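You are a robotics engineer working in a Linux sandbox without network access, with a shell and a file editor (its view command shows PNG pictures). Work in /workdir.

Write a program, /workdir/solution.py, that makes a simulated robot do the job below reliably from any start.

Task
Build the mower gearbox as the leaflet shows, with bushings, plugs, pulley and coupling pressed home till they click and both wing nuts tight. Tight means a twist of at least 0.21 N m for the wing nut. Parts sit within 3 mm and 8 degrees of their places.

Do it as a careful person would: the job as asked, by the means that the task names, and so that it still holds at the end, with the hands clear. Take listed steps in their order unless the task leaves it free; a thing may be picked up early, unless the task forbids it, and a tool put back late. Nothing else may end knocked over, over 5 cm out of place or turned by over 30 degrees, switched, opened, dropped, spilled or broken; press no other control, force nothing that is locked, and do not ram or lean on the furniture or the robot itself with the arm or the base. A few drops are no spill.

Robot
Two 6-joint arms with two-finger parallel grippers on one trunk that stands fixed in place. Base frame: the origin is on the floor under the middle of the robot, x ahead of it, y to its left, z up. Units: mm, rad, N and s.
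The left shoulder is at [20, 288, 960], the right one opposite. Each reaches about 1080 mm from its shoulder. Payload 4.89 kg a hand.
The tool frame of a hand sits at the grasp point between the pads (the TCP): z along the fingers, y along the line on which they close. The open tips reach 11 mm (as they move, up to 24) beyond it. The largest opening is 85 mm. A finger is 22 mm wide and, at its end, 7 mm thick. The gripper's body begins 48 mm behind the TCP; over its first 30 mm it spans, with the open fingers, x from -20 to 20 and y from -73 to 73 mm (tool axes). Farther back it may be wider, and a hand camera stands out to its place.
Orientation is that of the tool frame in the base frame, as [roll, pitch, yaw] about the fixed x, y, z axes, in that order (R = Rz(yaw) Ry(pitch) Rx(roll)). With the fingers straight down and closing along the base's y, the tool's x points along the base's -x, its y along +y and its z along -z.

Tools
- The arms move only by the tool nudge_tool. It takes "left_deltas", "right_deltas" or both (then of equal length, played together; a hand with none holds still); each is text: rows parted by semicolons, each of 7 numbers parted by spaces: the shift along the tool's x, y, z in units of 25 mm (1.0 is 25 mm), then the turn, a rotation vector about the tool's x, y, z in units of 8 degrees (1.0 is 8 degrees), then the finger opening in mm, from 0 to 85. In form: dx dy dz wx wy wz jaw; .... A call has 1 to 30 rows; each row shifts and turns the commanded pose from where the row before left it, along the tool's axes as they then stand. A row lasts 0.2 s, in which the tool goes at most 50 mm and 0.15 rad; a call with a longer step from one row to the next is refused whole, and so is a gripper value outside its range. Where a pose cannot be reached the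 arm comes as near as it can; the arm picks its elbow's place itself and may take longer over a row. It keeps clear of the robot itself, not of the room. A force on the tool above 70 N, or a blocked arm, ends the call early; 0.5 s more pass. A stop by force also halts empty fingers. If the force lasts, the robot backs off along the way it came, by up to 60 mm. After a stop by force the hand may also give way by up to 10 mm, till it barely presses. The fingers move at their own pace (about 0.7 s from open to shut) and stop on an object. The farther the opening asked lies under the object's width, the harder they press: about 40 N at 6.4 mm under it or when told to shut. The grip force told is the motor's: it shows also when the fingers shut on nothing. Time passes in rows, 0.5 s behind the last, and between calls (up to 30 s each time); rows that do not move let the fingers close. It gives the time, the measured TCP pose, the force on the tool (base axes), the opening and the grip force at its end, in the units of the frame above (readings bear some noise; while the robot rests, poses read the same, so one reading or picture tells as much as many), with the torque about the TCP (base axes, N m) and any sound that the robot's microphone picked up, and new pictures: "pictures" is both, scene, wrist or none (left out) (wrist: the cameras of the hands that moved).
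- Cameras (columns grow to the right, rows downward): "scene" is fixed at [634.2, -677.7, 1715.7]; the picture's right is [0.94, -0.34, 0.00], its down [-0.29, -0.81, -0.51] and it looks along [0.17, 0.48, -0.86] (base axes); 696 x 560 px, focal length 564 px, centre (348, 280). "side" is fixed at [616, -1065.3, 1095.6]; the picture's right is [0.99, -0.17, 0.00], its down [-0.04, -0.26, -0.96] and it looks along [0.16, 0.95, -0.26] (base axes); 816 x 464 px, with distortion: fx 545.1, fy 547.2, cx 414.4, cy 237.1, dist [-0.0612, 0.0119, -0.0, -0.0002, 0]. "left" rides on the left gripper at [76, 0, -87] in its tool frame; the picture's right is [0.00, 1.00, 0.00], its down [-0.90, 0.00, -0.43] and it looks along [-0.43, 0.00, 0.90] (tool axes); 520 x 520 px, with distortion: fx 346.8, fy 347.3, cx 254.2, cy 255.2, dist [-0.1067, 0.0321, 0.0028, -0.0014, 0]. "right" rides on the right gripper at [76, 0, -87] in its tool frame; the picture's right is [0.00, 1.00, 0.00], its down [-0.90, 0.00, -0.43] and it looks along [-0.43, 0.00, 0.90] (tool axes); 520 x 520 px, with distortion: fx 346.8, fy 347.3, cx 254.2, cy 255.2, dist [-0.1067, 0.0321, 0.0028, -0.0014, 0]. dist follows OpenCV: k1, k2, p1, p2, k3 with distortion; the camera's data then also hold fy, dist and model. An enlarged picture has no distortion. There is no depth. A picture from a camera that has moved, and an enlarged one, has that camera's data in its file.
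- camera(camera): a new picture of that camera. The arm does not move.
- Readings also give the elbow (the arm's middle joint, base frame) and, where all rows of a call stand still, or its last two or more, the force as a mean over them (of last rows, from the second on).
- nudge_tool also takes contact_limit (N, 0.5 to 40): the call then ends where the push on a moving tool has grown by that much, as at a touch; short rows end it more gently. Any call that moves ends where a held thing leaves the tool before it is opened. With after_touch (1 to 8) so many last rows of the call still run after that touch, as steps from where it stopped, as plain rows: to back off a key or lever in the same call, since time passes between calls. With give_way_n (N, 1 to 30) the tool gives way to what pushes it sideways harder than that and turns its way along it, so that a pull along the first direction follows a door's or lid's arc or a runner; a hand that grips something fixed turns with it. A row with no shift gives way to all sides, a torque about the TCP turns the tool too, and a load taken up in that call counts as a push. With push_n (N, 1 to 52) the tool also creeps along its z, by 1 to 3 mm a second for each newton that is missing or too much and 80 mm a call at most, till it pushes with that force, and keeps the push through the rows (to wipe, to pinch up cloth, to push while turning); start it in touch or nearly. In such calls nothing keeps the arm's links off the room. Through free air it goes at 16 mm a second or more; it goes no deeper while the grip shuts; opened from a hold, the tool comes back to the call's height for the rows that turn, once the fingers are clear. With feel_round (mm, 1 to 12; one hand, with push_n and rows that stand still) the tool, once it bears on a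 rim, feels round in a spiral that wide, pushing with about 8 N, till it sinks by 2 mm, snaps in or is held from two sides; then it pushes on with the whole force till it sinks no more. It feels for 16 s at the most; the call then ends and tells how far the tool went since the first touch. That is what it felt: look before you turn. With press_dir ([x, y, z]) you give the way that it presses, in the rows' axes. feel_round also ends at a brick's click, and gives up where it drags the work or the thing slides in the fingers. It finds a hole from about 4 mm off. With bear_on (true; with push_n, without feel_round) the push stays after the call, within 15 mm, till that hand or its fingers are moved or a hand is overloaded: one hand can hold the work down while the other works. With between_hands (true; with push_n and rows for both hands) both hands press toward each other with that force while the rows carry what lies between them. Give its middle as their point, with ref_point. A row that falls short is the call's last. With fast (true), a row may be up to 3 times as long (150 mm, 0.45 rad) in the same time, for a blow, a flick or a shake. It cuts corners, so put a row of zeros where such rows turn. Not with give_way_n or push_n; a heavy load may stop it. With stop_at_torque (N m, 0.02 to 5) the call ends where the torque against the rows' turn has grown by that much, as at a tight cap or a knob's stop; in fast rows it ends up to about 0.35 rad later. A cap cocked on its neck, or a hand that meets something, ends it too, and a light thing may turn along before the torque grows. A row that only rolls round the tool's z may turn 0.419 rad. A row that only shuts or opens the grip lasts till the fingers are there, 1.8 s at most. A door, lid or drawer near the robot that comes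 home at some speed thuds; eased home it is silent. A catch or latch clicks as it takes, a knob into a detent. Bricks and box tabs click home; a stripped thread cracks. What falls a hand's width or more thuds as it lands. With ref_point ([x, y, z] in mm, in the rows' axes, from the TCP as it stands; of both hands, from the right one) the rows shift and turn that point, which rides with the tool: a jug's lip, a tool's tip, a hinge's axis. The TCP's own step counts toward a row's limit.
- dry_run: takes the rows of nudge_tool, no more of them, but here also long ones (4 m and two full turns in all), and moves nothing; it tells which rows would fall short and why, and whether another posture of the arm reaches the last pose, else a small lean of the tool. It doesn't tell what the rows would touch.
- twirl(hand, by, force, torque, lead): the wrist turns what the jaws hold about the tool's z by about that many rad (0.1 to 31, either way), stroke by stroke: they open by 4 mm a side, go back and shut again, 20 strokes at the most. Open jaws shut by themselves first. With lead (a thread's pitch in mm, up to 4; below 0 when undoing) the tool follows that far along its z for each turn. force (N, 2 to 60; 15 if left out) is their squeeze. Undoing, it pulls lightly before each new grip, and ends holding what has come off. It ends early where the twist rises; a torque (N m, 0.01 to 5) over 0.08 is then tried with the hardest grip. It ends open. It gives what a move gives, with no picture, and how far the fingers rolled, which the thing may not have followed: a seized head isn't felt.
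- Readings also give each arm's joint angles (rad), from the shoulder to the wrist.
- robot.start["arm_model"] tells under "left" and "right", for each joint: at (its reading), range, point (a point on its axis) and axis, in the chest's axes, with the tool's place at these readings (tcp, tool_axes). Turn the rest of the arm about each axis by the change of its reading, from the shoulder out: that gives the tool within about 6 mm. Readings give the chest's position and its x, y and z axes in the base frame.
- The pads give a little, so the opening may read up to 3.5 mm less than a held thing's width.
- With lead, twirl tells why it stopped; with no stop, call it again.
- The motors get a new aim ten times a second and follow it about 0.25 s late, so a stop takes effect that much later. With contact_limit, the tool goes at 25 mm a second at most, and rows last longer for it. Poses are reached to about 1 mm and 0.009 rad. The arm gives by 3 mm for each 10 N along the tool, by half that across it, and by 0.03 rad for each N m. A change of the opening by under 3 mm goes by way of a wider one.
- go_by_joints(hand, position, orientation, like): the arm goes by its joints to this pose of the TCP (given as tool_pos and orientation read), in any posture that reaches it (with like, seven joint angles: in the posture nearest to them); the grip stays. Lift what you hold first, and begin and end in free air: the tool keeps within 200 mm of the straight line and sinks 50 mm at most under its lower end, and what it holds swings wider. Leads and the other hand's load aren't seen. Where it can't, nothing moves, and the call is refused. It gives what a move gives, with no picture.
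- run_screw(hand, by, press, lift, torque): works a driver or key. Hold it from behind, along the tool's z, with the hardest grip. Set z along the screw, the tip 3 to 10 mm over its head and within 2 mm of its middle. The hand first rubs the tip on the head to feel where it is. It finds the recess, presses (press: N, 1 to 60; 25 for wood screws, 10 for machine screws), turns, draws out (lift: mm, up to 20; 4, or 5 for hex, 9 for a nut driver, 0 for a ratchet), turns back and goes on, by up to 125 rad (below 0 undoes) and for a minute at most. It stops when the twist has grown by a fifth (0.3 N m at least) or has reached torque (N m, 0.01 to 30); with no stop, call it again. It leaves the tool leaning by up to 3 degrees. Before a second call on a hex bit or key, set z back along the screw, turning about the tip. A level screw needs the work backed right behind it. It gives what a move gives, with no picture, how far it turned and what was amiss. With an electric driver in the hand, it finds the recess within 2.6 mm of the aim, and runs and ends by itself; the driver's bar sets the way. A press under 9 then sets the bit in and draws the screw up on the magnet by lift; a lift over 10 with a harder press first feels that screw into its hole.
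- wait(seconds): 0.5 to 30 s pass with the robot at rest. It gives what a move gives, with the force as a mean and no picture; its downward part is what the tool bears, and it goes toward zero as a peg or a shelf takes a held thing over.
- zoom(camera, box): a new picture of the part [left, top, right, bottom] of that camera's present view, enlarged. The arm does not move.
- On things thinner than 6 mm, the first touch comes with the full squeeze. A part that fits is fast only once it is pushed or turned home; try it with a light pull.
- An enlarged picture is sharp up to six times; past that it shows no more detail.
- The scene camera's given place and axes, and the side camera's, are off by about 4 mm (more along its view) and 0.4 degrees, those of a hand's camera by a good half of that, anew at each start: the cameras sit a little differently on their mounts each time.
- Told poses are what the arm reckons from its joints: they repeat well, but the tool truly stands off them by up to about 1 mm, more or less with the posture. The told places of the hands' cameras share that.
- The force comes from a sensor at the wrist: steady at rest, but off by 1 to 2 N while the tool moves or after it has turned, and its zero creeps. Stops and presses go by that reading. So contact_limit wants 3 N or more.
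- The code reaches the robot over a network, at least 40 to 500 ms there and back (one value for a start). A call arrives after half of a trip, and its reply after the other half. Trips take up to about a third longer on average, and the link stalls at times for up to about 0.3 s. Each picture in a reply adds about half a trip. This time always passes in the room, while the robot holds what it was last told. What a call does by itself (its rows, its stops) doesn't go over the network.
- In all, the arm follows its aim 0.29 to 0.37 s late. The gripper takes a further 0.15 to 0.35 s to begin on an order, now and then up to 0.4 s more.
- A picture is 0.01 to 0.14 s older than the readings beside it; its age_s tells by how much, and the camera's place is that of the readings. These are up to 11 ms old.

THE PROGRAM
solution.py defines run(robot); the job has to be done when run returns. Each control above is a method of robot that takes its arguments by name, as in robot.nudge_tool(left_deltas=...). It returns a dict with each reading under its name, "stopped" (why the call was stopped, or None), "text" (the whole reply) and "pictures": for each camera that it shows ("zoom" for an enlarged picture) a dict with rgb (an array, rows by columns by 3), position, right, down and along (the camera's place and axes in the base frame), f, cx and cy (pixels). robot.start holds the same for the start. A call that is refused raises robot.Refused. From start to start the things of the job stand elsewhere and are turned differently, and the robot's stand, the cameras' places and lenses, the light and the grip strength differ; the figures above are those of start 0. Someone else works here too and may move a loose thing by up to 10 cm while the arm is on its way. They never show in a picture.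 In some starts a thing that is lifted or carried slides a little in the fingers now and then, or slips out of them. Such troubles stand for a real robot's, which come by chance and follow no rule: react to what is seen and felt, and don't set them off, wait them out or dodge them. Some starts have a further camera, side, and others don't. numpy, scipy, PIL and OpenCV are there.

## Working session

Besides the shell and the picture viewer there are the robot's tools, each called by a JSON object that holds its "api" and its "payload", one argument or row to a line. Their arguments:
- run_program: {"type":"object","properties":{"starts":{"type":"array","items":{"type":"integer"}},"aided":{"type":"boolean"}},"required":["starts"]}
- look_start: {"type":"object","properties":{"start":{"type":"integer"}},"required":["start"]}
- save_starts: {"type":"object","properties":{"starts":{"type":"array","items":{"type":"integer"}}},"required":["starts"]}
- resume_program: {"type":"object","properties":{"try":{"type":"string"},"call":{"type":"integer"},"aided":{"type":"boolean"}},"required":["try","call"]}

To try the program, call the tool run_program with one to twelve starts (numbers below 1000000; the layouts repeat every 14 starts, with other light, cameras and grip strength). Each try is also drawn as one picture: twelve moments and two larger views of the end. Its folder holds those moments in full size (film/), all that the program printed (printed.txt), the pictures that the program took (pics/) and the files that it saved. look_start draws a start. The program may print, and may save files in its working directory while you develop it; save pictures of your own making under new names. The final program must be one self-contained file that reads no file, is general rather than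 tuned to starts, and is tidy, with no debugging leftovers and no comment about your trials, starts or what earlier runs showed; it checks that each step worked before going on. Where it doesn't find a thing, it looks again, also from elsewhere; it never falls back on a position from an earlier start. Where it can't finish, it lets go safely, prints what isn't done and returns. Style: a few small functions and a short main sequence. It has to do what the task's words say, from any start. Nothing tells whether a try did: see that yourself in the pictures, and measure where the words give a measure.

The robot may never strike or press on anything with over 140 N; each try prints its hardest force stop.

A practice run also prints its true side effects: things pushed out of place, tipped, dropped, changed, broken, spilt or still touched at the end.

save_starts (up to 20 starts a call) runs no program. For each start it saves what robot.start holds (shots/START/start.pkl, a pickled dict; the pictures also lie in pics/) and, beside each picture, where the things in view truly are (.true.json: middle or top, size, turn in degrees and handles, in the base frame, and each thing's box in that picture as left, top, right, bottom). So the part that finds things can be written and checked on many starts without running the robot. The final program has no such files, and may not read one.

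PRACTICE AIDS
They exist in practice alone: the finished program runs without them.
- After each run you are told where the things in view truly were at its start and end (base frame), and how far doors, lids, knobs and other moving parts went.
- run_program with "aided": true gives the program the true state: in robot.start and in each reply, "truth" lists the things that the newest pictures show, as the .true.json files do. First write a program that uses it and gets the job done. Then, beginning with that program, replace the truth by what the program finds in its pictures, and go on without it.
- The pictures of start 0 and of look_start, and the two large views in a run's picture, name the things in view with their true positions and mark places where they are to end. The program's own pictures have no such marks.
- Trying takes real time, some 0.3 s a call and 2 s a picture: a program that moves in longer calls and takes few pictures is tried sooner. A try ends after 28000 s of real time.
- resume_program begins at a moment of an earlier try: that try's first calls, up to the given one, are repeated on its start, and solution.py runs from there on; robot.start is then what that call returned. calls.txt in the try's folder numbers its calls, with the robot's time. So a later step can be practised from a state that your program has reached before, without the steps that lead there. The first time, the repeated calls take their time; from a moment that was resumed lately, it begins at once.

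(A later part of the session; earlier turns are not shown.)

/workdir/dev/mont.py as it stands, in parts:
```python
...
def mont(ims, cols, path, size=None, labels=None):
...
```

```bash
cd /workdir; ls; ls dev runs shots; cat dev/lib0.py
```

```text
__pycache__
dev
pics
runs
shots
solution.py
start0
dev:
C.pkl
e1.py
e10.py
e11.py
e12.py
e13.py
e14.py
e15.py
e16.py
e17.py
e2.py
e3.py
e4.py
e5.py
e6.py
e7.py
e8.py
e9.py
lib0.py
meas.py
mont.py
prof.py
show.py

runs:
002_start1
003_start0
004_start0
005_start0
006_start0
007_start0
008_start0
009_start0
010_start0
011_start0
011_start14
012_start0
013_start0
013_start14
014_start0
014_start14
015_start14
016_start14
017_start14
018_start14
019_start14
020_start14
021_start14
022_start14
023_start14
024_start14
025_start14
026_start14
027_start14

shots:
0
1
10
11
12
13
2
3
4
5
6
7
8
9
import numpy as np, cv2, pickle, time
from scipy.spatial.transform import Rotation as Rot
np.set_printoptions(precision=2, suppress=True, linewidth=200)

def down(yaw=0.0, pitch=0.0):
    """fingers down; yaw about base z in degrees; pitch>0 swings the fingers toward the way the camera looks"""
    R0 = np.diag([-1.0, 1.0, -1.0])
    return Rot.from_euler('z', yaw, degrees=True).as_matrix() @ Rot.from_euler('y', -pitch, degrees=True).as_matrix() @ R0

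class Arm:
    def __init__(s, robot, side):
        s.r, s.side = robot, side
        s.take(robot.start); s.jaw = s.width if s.width<84 else 85
    def take(s, rep):
        s.rep = rep
        s.p = np.array(rep[s.side+'_tool_pos'], float)
        s.R = Rot.from_euler('xyz', rep[s.side+'_orientation']).as_matrix()
        s.F = np.array(rep[s.side+'_contact_force']); s.T=np.array(rep[s.side+'_torque'])
        s.width = rep[s.side+'_grip_width']
        return rep
    def rows(s, way, step=40, turn=0.14):
        p, R, out = s.p, s.R, []
        for q, Q, jaw in way:
            q = np.array(q, float); w = Rot.from_matrix(R.T @ Q).as_rotvec()
            n = max(1, int(np.ceil(max(np.linalg.norm(q-p)/step, np.linalg.norm(w)/turn))))
            for i in range(n):
                Ri = R @ Rot.from_rotvec(w*i/n).as_matrix()
                out.append([*(Ri.T @ (q-p)/n/25), *(np.degrees(w)/n/8), jaw])
            p, R = q, Q
        return out
    def send(s, rows, **kw):
        txt = '; '.join(' '.join(f'{v:.5f}' for v in r) for r in rows)
        return s.take(s.r.nudge_tool(**{s.side+'_deltas': txt}, **kw))
    def go(s, p=None, R=None, jaw=None, step=40, hold=0, **kw):
        if jaw is not None: s.jaw = jaw
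        rows = s.rows([(s.p if p is None else p, s.R if R is None else R, s.jaw)], step)
        rows += [[0]*6+[s.jaw]]*hold
        while len(rows) > 30:
            s.send(rows[:30]); rows = rows[30:]
        return s.send(rows, **kw)
    def yp(s):
        y=s.R[:,1]; yaw=np.degrees(np.arctan2(-y[0],y[1])); z=s.R[:,2]
        return yaw, np.degrees(np.arcsin(z[0]*np.cos(np.radians(yaw))+z[1]*np.sin(np.radians(yaw))))
    def mv(s,p,yaw=None,pitch=0,jaw=None,**kw):
        y0,p0=s.yp()
        if yaw is None: yaw=y0
        if abs(yaw-y0)>150: s.go((s.p+np.array(p))/2,down((yaw+y0)/2,(pitch+p0)/2),jaw)
        return s.go(p,down(yaw,pitch),jaw,**kw)
    def rel(s,d,n=1,jaw=None,hold=0,w=(0,0,0),**kw):
        if jaw is not None: s.jaw=jaw
        return s.send([[*(s.R.T@np.array(d,float)/25/n),*(s.R.T@np.array(w,float)/8/n),s.jaw]]*n+[[0]*6+[s.jaw]]*hold,**kw)
    def grip(s,jaw): return s.rel((0,0,0),jaw=jaw)
    def show(s, tag=''):
        extra=[l for l in s.rep['text'].split('\n') if not l.startswith(('clock','left','right','chest'))]
        print(tag, 't', s.rep['clock'], 'p', s.p, 'F', s.F, 'T', s.T, 'w', s.width, s.rep[s.side+'_gripper_force'], '|'.join(e[:170] for e in extra).replace('the force on the tool changed by as much as was asked; the commanded pose now lies on the row','').replace("'s line, as far along as the tool got",''))
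    def show0(s, tag=''):
        print(tag, s.side, 't', s.rep['clock'], 'p', s.p, 'rpy', s.rep[s.side+'_orientation'], 'F', s.F, 'T', s.T, 'w', s.width, 'gf', s.rep[s.side+'_gripper_force'], 'stop', s.rep['stopped'])

def cam_axes(P): return np.array([P['right'], P['down'], P['along']], float)
def project(P, X):
    c = (np.atleast_2d(X) - P['position']) @ cam_axes(P).T
    x, y = c[:,0]/c[:,2], c[:,1]/c[:,2]
    if 'dist' in P:
        k1,k2,p1,p2,k3 = P['dist']; r2=x*x+y*y; g=1+k1*r2+k2*r2*r2+k3*r2**3
        x,y = x*g+2*p1*x*y+p2*(r2+2*x*x), y*g+p1*(r2+2*y*y)+2*p2*x*y
    return np.stack([P['f']*x+P['cx'], P.get('fy',P['f'])*y+P['cy']],1)
def hand_cam(a):
    P=dict(a.r.start['pictures'][a.side]); 
    R0=Rot.from_euler('xyz',a.r.start[a.side+'_orientation']).as_matrix(); p0=np.array(a.r.start[a.side+'_tool_pos'])
    D=a.R@R0.T
    P['position']=a.p+D@(P['position']-p0)
    for k in ('right','down','along'): P[k]=D@P[k]
    return P
def zoom_at(robot, name, P, X, size):
    u=project(P,X)[0]; d=(np.array(X)-P['position'])@P['along']
    h=max(P['f']*size/d/2, P['rgb'].shape[1]/12 if name in('left','right') else 40)
    H,W=P['rgb'].shape[:2]
    u=np.clip(u,[h,h],[W-h,H-h])
    return robot.zoom(camera=name, box=[int(u[0]-h),int(u[1]-h),int(u[0]+h),int(u[1]+h)])['pictures']['zoom']
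def back(P,u,z):
    u=np.atleast_2d(np.array(u,float))
    if 'dist' in P:
        K=np.array([[P['f'],0,P['cx']],[0,P['fy'],P['cy']],[0,0,1]])
        n=cv2.undistortPoints(u[:,None],K,np.array(P['dist'],float))[:,0]
    else: n=(u-[P['cx'],P['cy']])/P['f']
    d=np.c_[n,np.ones(len(n))]@cam_axes(P)
    return P['position']+d*((z-P['position'][2])/d[:,2])[:,None]
def ortho(P,c,z,half,res,yaw=0):
    hx,hy=(half,half) if np.isscalar(half) else half
    gx=np.arange(-hx,hx+1e-6,res); gy=np.arange(-hy,hy+1e-6,res)
    X,Y=np.meshgrid(gx,-gy); cs,sn=np.cos(np.radians(yaw)),np.sin(np.radians(yaw))
    pts=np.stack([c[0]+cs*X-sn*Y,c[1]+sn*X+cs*Y,np.full(X.shape,z)],-1).reshape(-1,3)
    u=project(P,pts).reshape(*X.shape,2).astype(np.float32)
    return cv2.remap(P['rgb'],u[...,0],u[...,1],cv2.INTER_LINEAR)
def tip(w): return np.interp(w,[0,25,40,55,70,85],[24,23.9,22.5,20,16.3,10.9])
def H(k): return np.array([829.5,-100.2+40.5*(2.5-k)])
def pick(a,xy,hg,depth,w,yaw=0,pitch=0,op=None,z0=740,lift=110,jaw=0):
    """grip point hg over the part's foot lies depth behind the tips; returns TCP offset from foot"""
    R=down(yaw,pitch); off=np.array([0,0,hg])-R[:,2]*(tip(w)-depth)
    p=np.array([*xy,z0])+off
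    a.mv([p[0],p[1],max(p[2]+50,880)],yaw,pitch,jaw=op or w+16)
    a.mv(p+[0,0,8],yaw,pitch); a.mv(p,yaw,pitch,hold=1)
    a.grip(jaw); a.show('grip'); off=a.p-[*xy,z0]
    a.rel([0,0,lift],4); return off
def over(a,xy,z,off,yaw=0,pitch=0,**kw):
    p=np.array([*xy,z])+off
    a.mv([p[0],p[1],max(a.p[2],p[2])],yaw,pitch); a.mv(p+[0,0,5],yaw,pitch); a.go(p,hold=1,**kw); print('   err',a.p-p)
def sink(a,d,lim=8,tag='sink',**kw):
    z=a.p[2]; a.rel([0,0,-d],min(28,max(1,int(d/2))),contact_limit=lim,**kw); a.show(f'{tag} {z-a.p[2]:.1f}/{d}')
def press(a,xy,top,yaw=None):
    a.go([a.p[0],a.p[1],max(a.p[2]+10,top+24+8)]); a.go([*xy,top+24+8],jaw=0,hold=3); sink(a,22,15,'press'); a.rel([0,0,70],3)
```

```bash
cd /workdir; cat dev/meas.py dev/mont.py dev/show.py; cat shots/0/pics/000_scene.true.json | head -c 5000
```

```text
from lib0 import *
from scipy.optimize import least_squares
from scipy.ndimage import map_coordinates
def feat(P,s=1.0):
    return cv2.GaussianBlur(np.sqrt(P['rgb'].astype(np.float32)/255),(0,0),s)
def snap(im,u,n,reach):
    t=np.arange(-reach-1,reach+1.01,0.5)
    pts=(u[:,None]+t[None,:,None]*n[:,None]).astype(np.float32)
    v=cv2.remap(im,pts[...,0],pts[...,1],cv2.INTER_CUBIC,borderMode=cv2.BORDER_REPLICATE)
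    g=np.linalg.norm(v[:,2:]-v[:,:-2],axis=2); t=t[1:-1]
    k=np.clip(g[:,1:-1].argmax(1)+1,1,len(t)-2); i=np.arange(len(u))
    a,b,c=g[i,k-1],g[i,k],g[i,k+1]
    ok=(b>=a)&(b>=c)&(b>0.008)&(u>3).all(1)&(u<516).all(1)
    d=t[k]+0.25*(a-c)/np.minimum(a-2*b+c,-1e-9)
    return u+d[:,None]*n,ok
def circ(c,r,z,n=90):
    a=np.arange(n)*2*np.pi/n
    return np.c_[c[0]+r*np.cos(a),c[1]+r*np.sin(a),np.full(n,z)], np.c_[-np.sin(a),np.cos(a),0*a]
def normals(P,X,T):
    u=project(P,X); d=project(P,X+0.01*T)-u; d/=np.linalg.norm(d,axis=1)[:,None]
    return u,np.c_[d[:,1],-d[:,0]]
def fixcam(d,e):
    P=dict(d['P']); R=d['R']
    P['position']=P['position']+R@e[:3]
    D=R@Rot.from_rotvec(e[3:]/100).as_matrix()@R.T
    for k in ('right','down','along'): P[k]=D@P[k]
    return P
from mont import mont
def stad(c,yaw,L,r,z,n=160):
    X,T=circ((0,0),r,z,n//2); X[:,0]+=np.where(np.cos(np.arange(n//2)*4*np.pi/n)>0,L,-L)
    s=np.linspace(-L,L,n//4)
    X=np.r_[X,np.c_[s,0*s+r,0*s+z],np.c_[s,0*s-r,0*s+z]]; T=np.r_[T,np.tile([1.,0,0],(2*len(s),1))]
    R=Rot.from_euler('z',yaw,degrees=True).as_matrix()
    return X@R.T+[c[0],c[1],0],T@R.T
def at(c,yaw,u,v=0):
    a=np.radians(yaw); return (c[0]+u*np.cos(a)-v*np.sin(a),c[1]+u*np.sin(a)+v*np.cos(a))
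def cat(l): return np.vstack([a for a,b in l]),np.vstack([b for a,b in l])
def solve(views,model,x0,names,reaches=(8,5,3,2,2),he0=np.zeros(6),prior=1):
    x=np.r_[he0,x0]; ims=[feat(d['P']) for d in views]
    for reach in reaches:
        obs=[]
        for d,im in zip(views,ims):
            P=fixcam(d,x[:6]); X,T=model(x[6:],d); u,n=normals(P,X,T); q,ok=snap(im,u,n,reach*d.get('k',1)); obs.append((q,n,ok))
        def res(x):
            return np.concatenate([((project(fixcam(d,x[:6]),model(x[6:],d)[0])-q)*n).sum(1)[ok]/d.get('k',1) for d,(q,n,ok) in zip(views,obs)]+[(x[:6]-he0)*prior*[.3,.3,.3,2,2,2]])
        r=least_squares(res,x,loss='cauchy',f_scale=0.3*reach/2); x=r.x
    print('he',x[:6],'med',round(np.median(abs(r.fun)),2),{n:round(v,2) for n,v in zip(names.split(),x[6:].tolist())})
    out=[]
    for d in views:
        P=fixcam(d,x[:6]); im=P['rgb'].copy()
        for u in project(P,model(x[6:],d)[0]): cv2.circle(im,(int(u[0]*8),int(u[1]*8)),5,(255,0,0),-1,cv2.LINE_AA,3)
        out.append(im)
    return x,out
def tri(obs):
    A=[];b=[]
    for P,u in obs:
        d=back(P,u,0)[0]-P['position']; d/=np.linalg.norm(d); M=np.eye(3)-np.outer(d,d); A.append(M); b.append(M@P['position'])
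    return np.linalg.lstsq(np.vstack(A),np.concatenate(b),rcond=None)[0]
import numpy as np, cv2
def mont(ims, cols, path, size=None, labels=None):
    if size: ims=[cv2.resize(i,(size,int(size*i.shape[0]/i.shape[1])),interpolation=cv2.INTER_AREA) for i in ims]
    h=max(i.shape[0] for i in ims); w=max(i.shape[1] for i in ims); rows=(len(ims)+cols-1)//cols
    W=np.zeros((rows*h,cols*w,3),np.uint8)
    for j,im in enumerate(ims):
        if im.ndim==2: im=np.dstack([im]*3)
        W[(j//cols)*h:(j//cols)*h+im.shape[0],(j%cols)*w:(j%cols)*w+im.shape[1]]=im
        if labels: cv2.putText(W,str(labels[j]),((j%cols)*w+4,(j//cols)*h+16),0,0.55,(255,0,255),1,cv2.LINE_AA)
    cv2.imwrite(path,W[:,:,::-1])
import sys,glob,cv2
sys.path.insert(0,'/workdir/dev')
from mont import mont
# show.py run [last n | from-to] [cols] [size]
r=glob.glob(f'/workdir/runs/{sys.argv[1]}*')[0]
fs=sorted(glob.glob(r+'/pics/*.png'),key=lambda f:int(f.split('/')[-1].split('_')[0]))
sel=sys.argv[2] if len(sys.argv)>2 else '6'
num=lambda f:int(f.split('/')[-1].split('_')[0])
if '-' in sel: a,b=map(int,sel.split('-')); fs=[f for f in fs if a<=num(f)<=b]
elif ',' in sel: fs=[f for f in fs if str(num(f)) in sel.split(',')]
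else: fs=fs[-int(sel):]
def rd(f):
    im=cv2.imread(f)[:,:,::-1]
    return (im[::-1,::-1] if im.shape[0]==im.shape[1] else im).copy()
mont([rd(f) for f in fs],int(sys.argv[3]) if len(sys.argv)>3 else 3,'/workdir/pics/m.png',int(sys.argv[4]) if len(sys.argv)>4 else 400,[f.split('/')[-1][:-4] for f in fs])
print(len(fs))
{"time_s": 0.0, "things": [{"name": "pinion shaft", "centre": [965.0, -25.0, 782.0], "size": [35.0, 35.0, 83.0], "yaw": -145.0, "tilt": 0, "foot_top_z": [740.0, 823.0], "box": [381, 194, 397, 222]}, {"name": "output gear shaft", "centre": [958.0, -370.0, 782.0], "size": [54.0, 54.0, 83.0], "yaw": 139.0, "tilt": 0, "foot_top_z": [740.0, 823.0], "box": [444, 338, 476, 369]}, {"name": "axle pin", "centre": [915.0, -431.0, 779.0], "size": [10.0, 10.0, 66.0], "yaw": -90.0, "tilt": 0, "foot_top_z": [746.0, 812.0], "box": [447, 385, 458, 401]}, {"name": "double gear", "centre": [779.0, -401.0, 750.0], "size": [54.0, 54.0, 21.0], "yaw": 22.0, "tilt": 0, "foot_top_z": [740.0, 761.0], "box": [355, 395, 387, 427]}, {"name": "spacer ring", "centre": [639.0, -19.0, 745.0], "size": [18.0, 18.0, 11.0], "yaw": -112.0, "tilt": 0, "foot_top_z": [740.0, 751.0], "box": [233, 256, 243, 266]}, {"name": "axle pin", "centre": [915.0, -475.0, 779.0], "size": [10.0, 10.0, 66.0], "yaw": -90.0, "tilt": 0, "foot_top_z": [746.0, 812.0], "box": [458, 409, 470, 425]}, {"name": "double gear", "centre": [800.0, -530.0, 750.0], "size": [54.0, 54.0, 21.0], "yaw": 114.0, "tilt": 0, "foot_top_z": [740.0, 761.0], "box": [395, 461, 429, 497]}, {"name": "spacer ring", "centre": [736.0, -462.0, 745.0], "size": [18.0, 18.0, 11.0], "yaw": -97.0, "tilt": 0, "foot_top_z": [740.0, 751.0], "box": [355, 447, 366, 459]}, {"name": "fiber gasket", "centre": [918.0, 145.0, 755.0], "size": [204.0, 98.0, 2.0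], "yaw": -100.0, "tilt": 0, "foot_top_z": [754.0, 755.0], "box": [318, 132, 364, 201]}, {"name": "gearbox cover", "centre": [715.0, 213.0, 764.0], "size": [204.0, 98.0, 48.0], "yaw": -154.0, "tilt": 0, "foot_top_z": [740.0, 788.0], "box": [206, 135, 284, 201]}, {"name": "flanged bushing", "centre": [716.0, -61.0, 750.0], "size": [24.0, 24.0, 21.0], "yaw": 95.0, "tilt": 0, "foot_top_z": [740.0, 761.0], "box": [274, 258, 286, 272]}, {"name": "flanged bushing", "centre": [683.0, -218.0, 750.0], "size": [24.0, 24.0, 21.0], "yaw": -75.0, "tilt": 0, "foot_top_z": [740.0, 761.0], "box": [280, 329, 293, 344]}, {"name": "flanged bushing", "centre": [804.0, -283.0, 750.0], "size": [24.0, 24.0, 21.0], "yaw": -81.0, "tilt": 0, "foot_top_z": [740.0, 761.0], "box": [354, 339, 367, 353]}, {"name": "flanged bushing", "centre": [720.0, 7.0, 750.0], "size": [24.0, 24.0, 21.0], "yaw": 40.0, "tilt": 0, "foot_top_z": [740.0, 761.0], "box": [266, 231, 278, 245]}, {"name": "wing nut", "centre": [1021.0, -455.0, 749.0], "size": [32.0, 14.0, 19.0], "yaw": 49.0, "tilt": 0, "foot_top_z": [740.0, 759.0], "box": [505, 383, 514, 400]}, {"name": "grease plug", "centre": [656.0, -66.0, 747.0], "size": [16.0, 16.0, 15.0], "yaw": -103.0, "tilt": 0, "foot_top_z": [740.0, 755.0], "box": [248, 272, 257, 281]}]}
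```

View /workdir/start0/pics/000_scene.png

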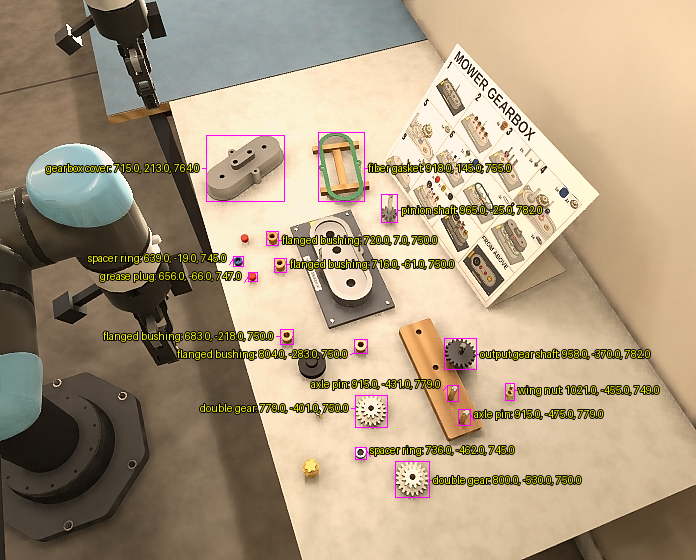

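```bash
cd /workdir/dev; python3 - <<'E'
import pickle,numpy as np
from mont import mont
S=pickle.load(open('../runs/005_start0/survey.pkl','rb'))
print(type(S),len(S)); 
d=S[0] if isinstance(S,list) else None
print({k:(type(v)) for k,v in d.items()})
ims=[(s['P']['rgb'][::-1,::-1]).copy() for s in S]
print([s.get('name') for s in S])
mont(ims[:48],8,'../pics/m.png',200)
E
python3 - <<'E'
import pickle
s=pickle.load(open('/workdir/shots/3/start.pkl','rb'))
print(s.keys()); print(s['text']); print({k:(v if k!='rgb' else v.shape) for k,v in s['pictures']['right'].items()}); print(s['arm_model'])
E
```

```text
<class 'dict'> 30
dict_keys(['stopped', 'text', 'clock', 'left_tool_pos', 'left_orientation', 'left_contact_force', 'left_torque', 'left_grip_width', 'left_gripper_force', 'left_joint angles', 'left_elbow', 'right_tool_pos', 'right_orientation', 'right_contact_force', 'right_torque', 'right_grip_width', 'right_gripper_force', 'right_joint angles', 'right_elbow', 'chest position', 'chest axes', 'pictures', 'arm_model'])
clock: 0.0
left_tool_pos: [567.3, 237.5, 1038.3]
left_orientation: [-3.141, 0.0, 3.141]
left_contact_force: [0.0, 0.0, 0.0]
left_torque: [0.0, 0.0, 0.0]
left_grip_width: 85.2
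left_gripper_force: 0.2
left_joint angles: [0.094, 0.103, 0.0, 1.731, 1.834, 1.571, 0.094]
left_elbow: [102.9, 409.0, 1383.0]
right_tool_pos: [499.7, -253.6, 1122.1]
right_orientation: [3.14, 0.002, 3.14]
right_contact_force: [0.0, 0.0, 0.0]
right_torque: [0.0, 0.0, 0.0]
right_grip_width: 85.2
right_gripper_force: 0.0
right_joint angles: [0.073, -0.098, 0.0, 1.717, 1.621, 1.569, 0.073]
right_elbow: [18.0, -416.0, 1382.9]
chest position: [0.1, -0.1, 959.9]
chest axes: [[1.0, -0.0004, 0.0], [0.0004, 1.0, 0.0], [0.0, 0.0, 1.0]]
{'position': array([ 423.6, -253.7, 1208.9]), 'right': array([3.0e-04, 1.0e+00, 1.6e-03]), 'down': array([ 9.026e-01, -9.000e-04,  4.305e-01]), 'along': array([ 0.4305,  0.0013, -0.9026]), 'f': 346.8, 'cx': 254.2, 'cy': 255.2, 'fy': 347.3, 'dist': array([-0.1067,  0.0321,  0.0028, -0.0014,  0.    ]), 'model': 'radial', 'age_s': 0.033, 'rgb': (520, 520, 3)}
{'left': {'at': [0.0939, 0.10332, 0.0, 1.73102, 1.83399, 1.57062, 0.09372], 'range': [[-2.96706, 2.96706], [-1.65806, 1.95477], [0.0, 0.0], [0.03491, 2.86234], [-1.15192, 4.76475], [-2.96706, 2.96706], [-3.05433, 3.05433]], 'point': [[60.0, 420.0, 0.0], [47.1, 282.6, 0.0], [47.1, 282.6, 0.0], [103.0, 408.9, 422.7], [479.8, 373.5, 320.6], [467.9, 247.0, 320.6], [567.4, 237.6, 220.6]], 'axis': [[0.0, 0.0, -1.0], [0.0937, 0.9956, 0.0], [0.0, 0.0, 0.0], [0.0937, 0.9956, 0.0], [-0.0937, -0.9956, 0.0], [0.9956, -0.0937, -0.0005], [0.0005, 0.0001, 1.0]], 'slides': [False, False, False, False, False, False, False], 'tcp': [567.3, 237.6, 78.5], 'tool_axes': [[-1.0, 0.0001, 0.0005], [0.0001, 1.0, -0.0001], [-0.0005, -0.0001, -1.0]]}, 'right': {'at': [0.07261, -0.09721, 0.0, 1.71671, 1.62141, 1.56975, 0.07348], 'range': [[-2.96706, 2.96706], [-1.65806, 1.95477], [0.0, 0.0], [0.03491, 2.86234], [-1.15192, 4.76475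], [-2.96706, 2.96706], [-3.05433, 3.05433]], 'point': [[60.0, -420.0, 0.0], [50.0, -282.4, 0.0], [50.0, -282.4, 0.0], [18.4, -416.0, 423.0], [408.9, -387.6, 403.9], [399.7, -261.0, 403.9], [499.6, -253.6, 304.1]], 'axis': [[0.0, 0.0, 1.0], [-0.0725, 0.9974, 0.0], [0.0, 0.0, 0.0], [-0.0725, 0.9974, 0.0], [0.0725, -0.9974, 0.0], [-0.9974, -0.0725, -0.002], [0.0019, 0.0013, -1.0]], 'slides': [False, False, False, False, False, False, False], 'tcp': [499.9, -253.4, 162.1], 'tool_axes': [[-1.0, 0.0009, -0.0019], [0.0009, 1.0, 0.0013], [0.0019, 0.0013, -1.0]]}}Traceback (most recent call last):
  File "<stdin>", line 6, in <module>
AttributeError: 'NoneType' object has no attribute 'items'
```

```bash
cd /workdir/dev; python3 - <<'E'
import pickle,numpy as np
from mont import mont
S=pickle.load(open('../runs/005_start0/survey.pkl','rb'))
print(list(S.keys()))
v=next(iter(S.values())); print(type(v), v.keys() if isinstance(v,dict) else len(v))
ims=[];lab=[]
for k,v in S.items():
    P=v['P'] if 'P' in v else v
    ims.append(P['rgb'][::-1,::-1].copy()); lab.append(str(k))
mont(ims,6,'../pics/m.png',260,lab)
import cv2
ims=[cv2.imread(f'../shots/{i}/pics/000_scene.png')[:,:,::-1].copy() for i in range(14)]
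mont(ims,4,'../pics/m2.png',480,list(range(14)))
E
```

```text
['bush_top', 'plug_top', 'spacer_top', 'pulley_top', 'coupling_top', 'nut_top', 'gear_top', 'pin_top', 'out_top', 'pinion_top', 'H1_top', 'H4_top', 'mid_top', 'cover_top', 'gasket_top', 'gasket_obl', 'cover_obl', 'mid_obl', 'H4_obl', 'H1_obl', 'pinion_obl', 'out_obl', 'pin_obl', 'gear_obl', 'nut_obl', 'coupling_obl', 'pulley_obl', 'spacer_obl', 'plug_obl', 'bush_obl']
<class 'dict'> dict_keys(['position', 'right', 'down', 'along', 'f', 'cx', 'cy', 'age_s', 'rgb'])
```

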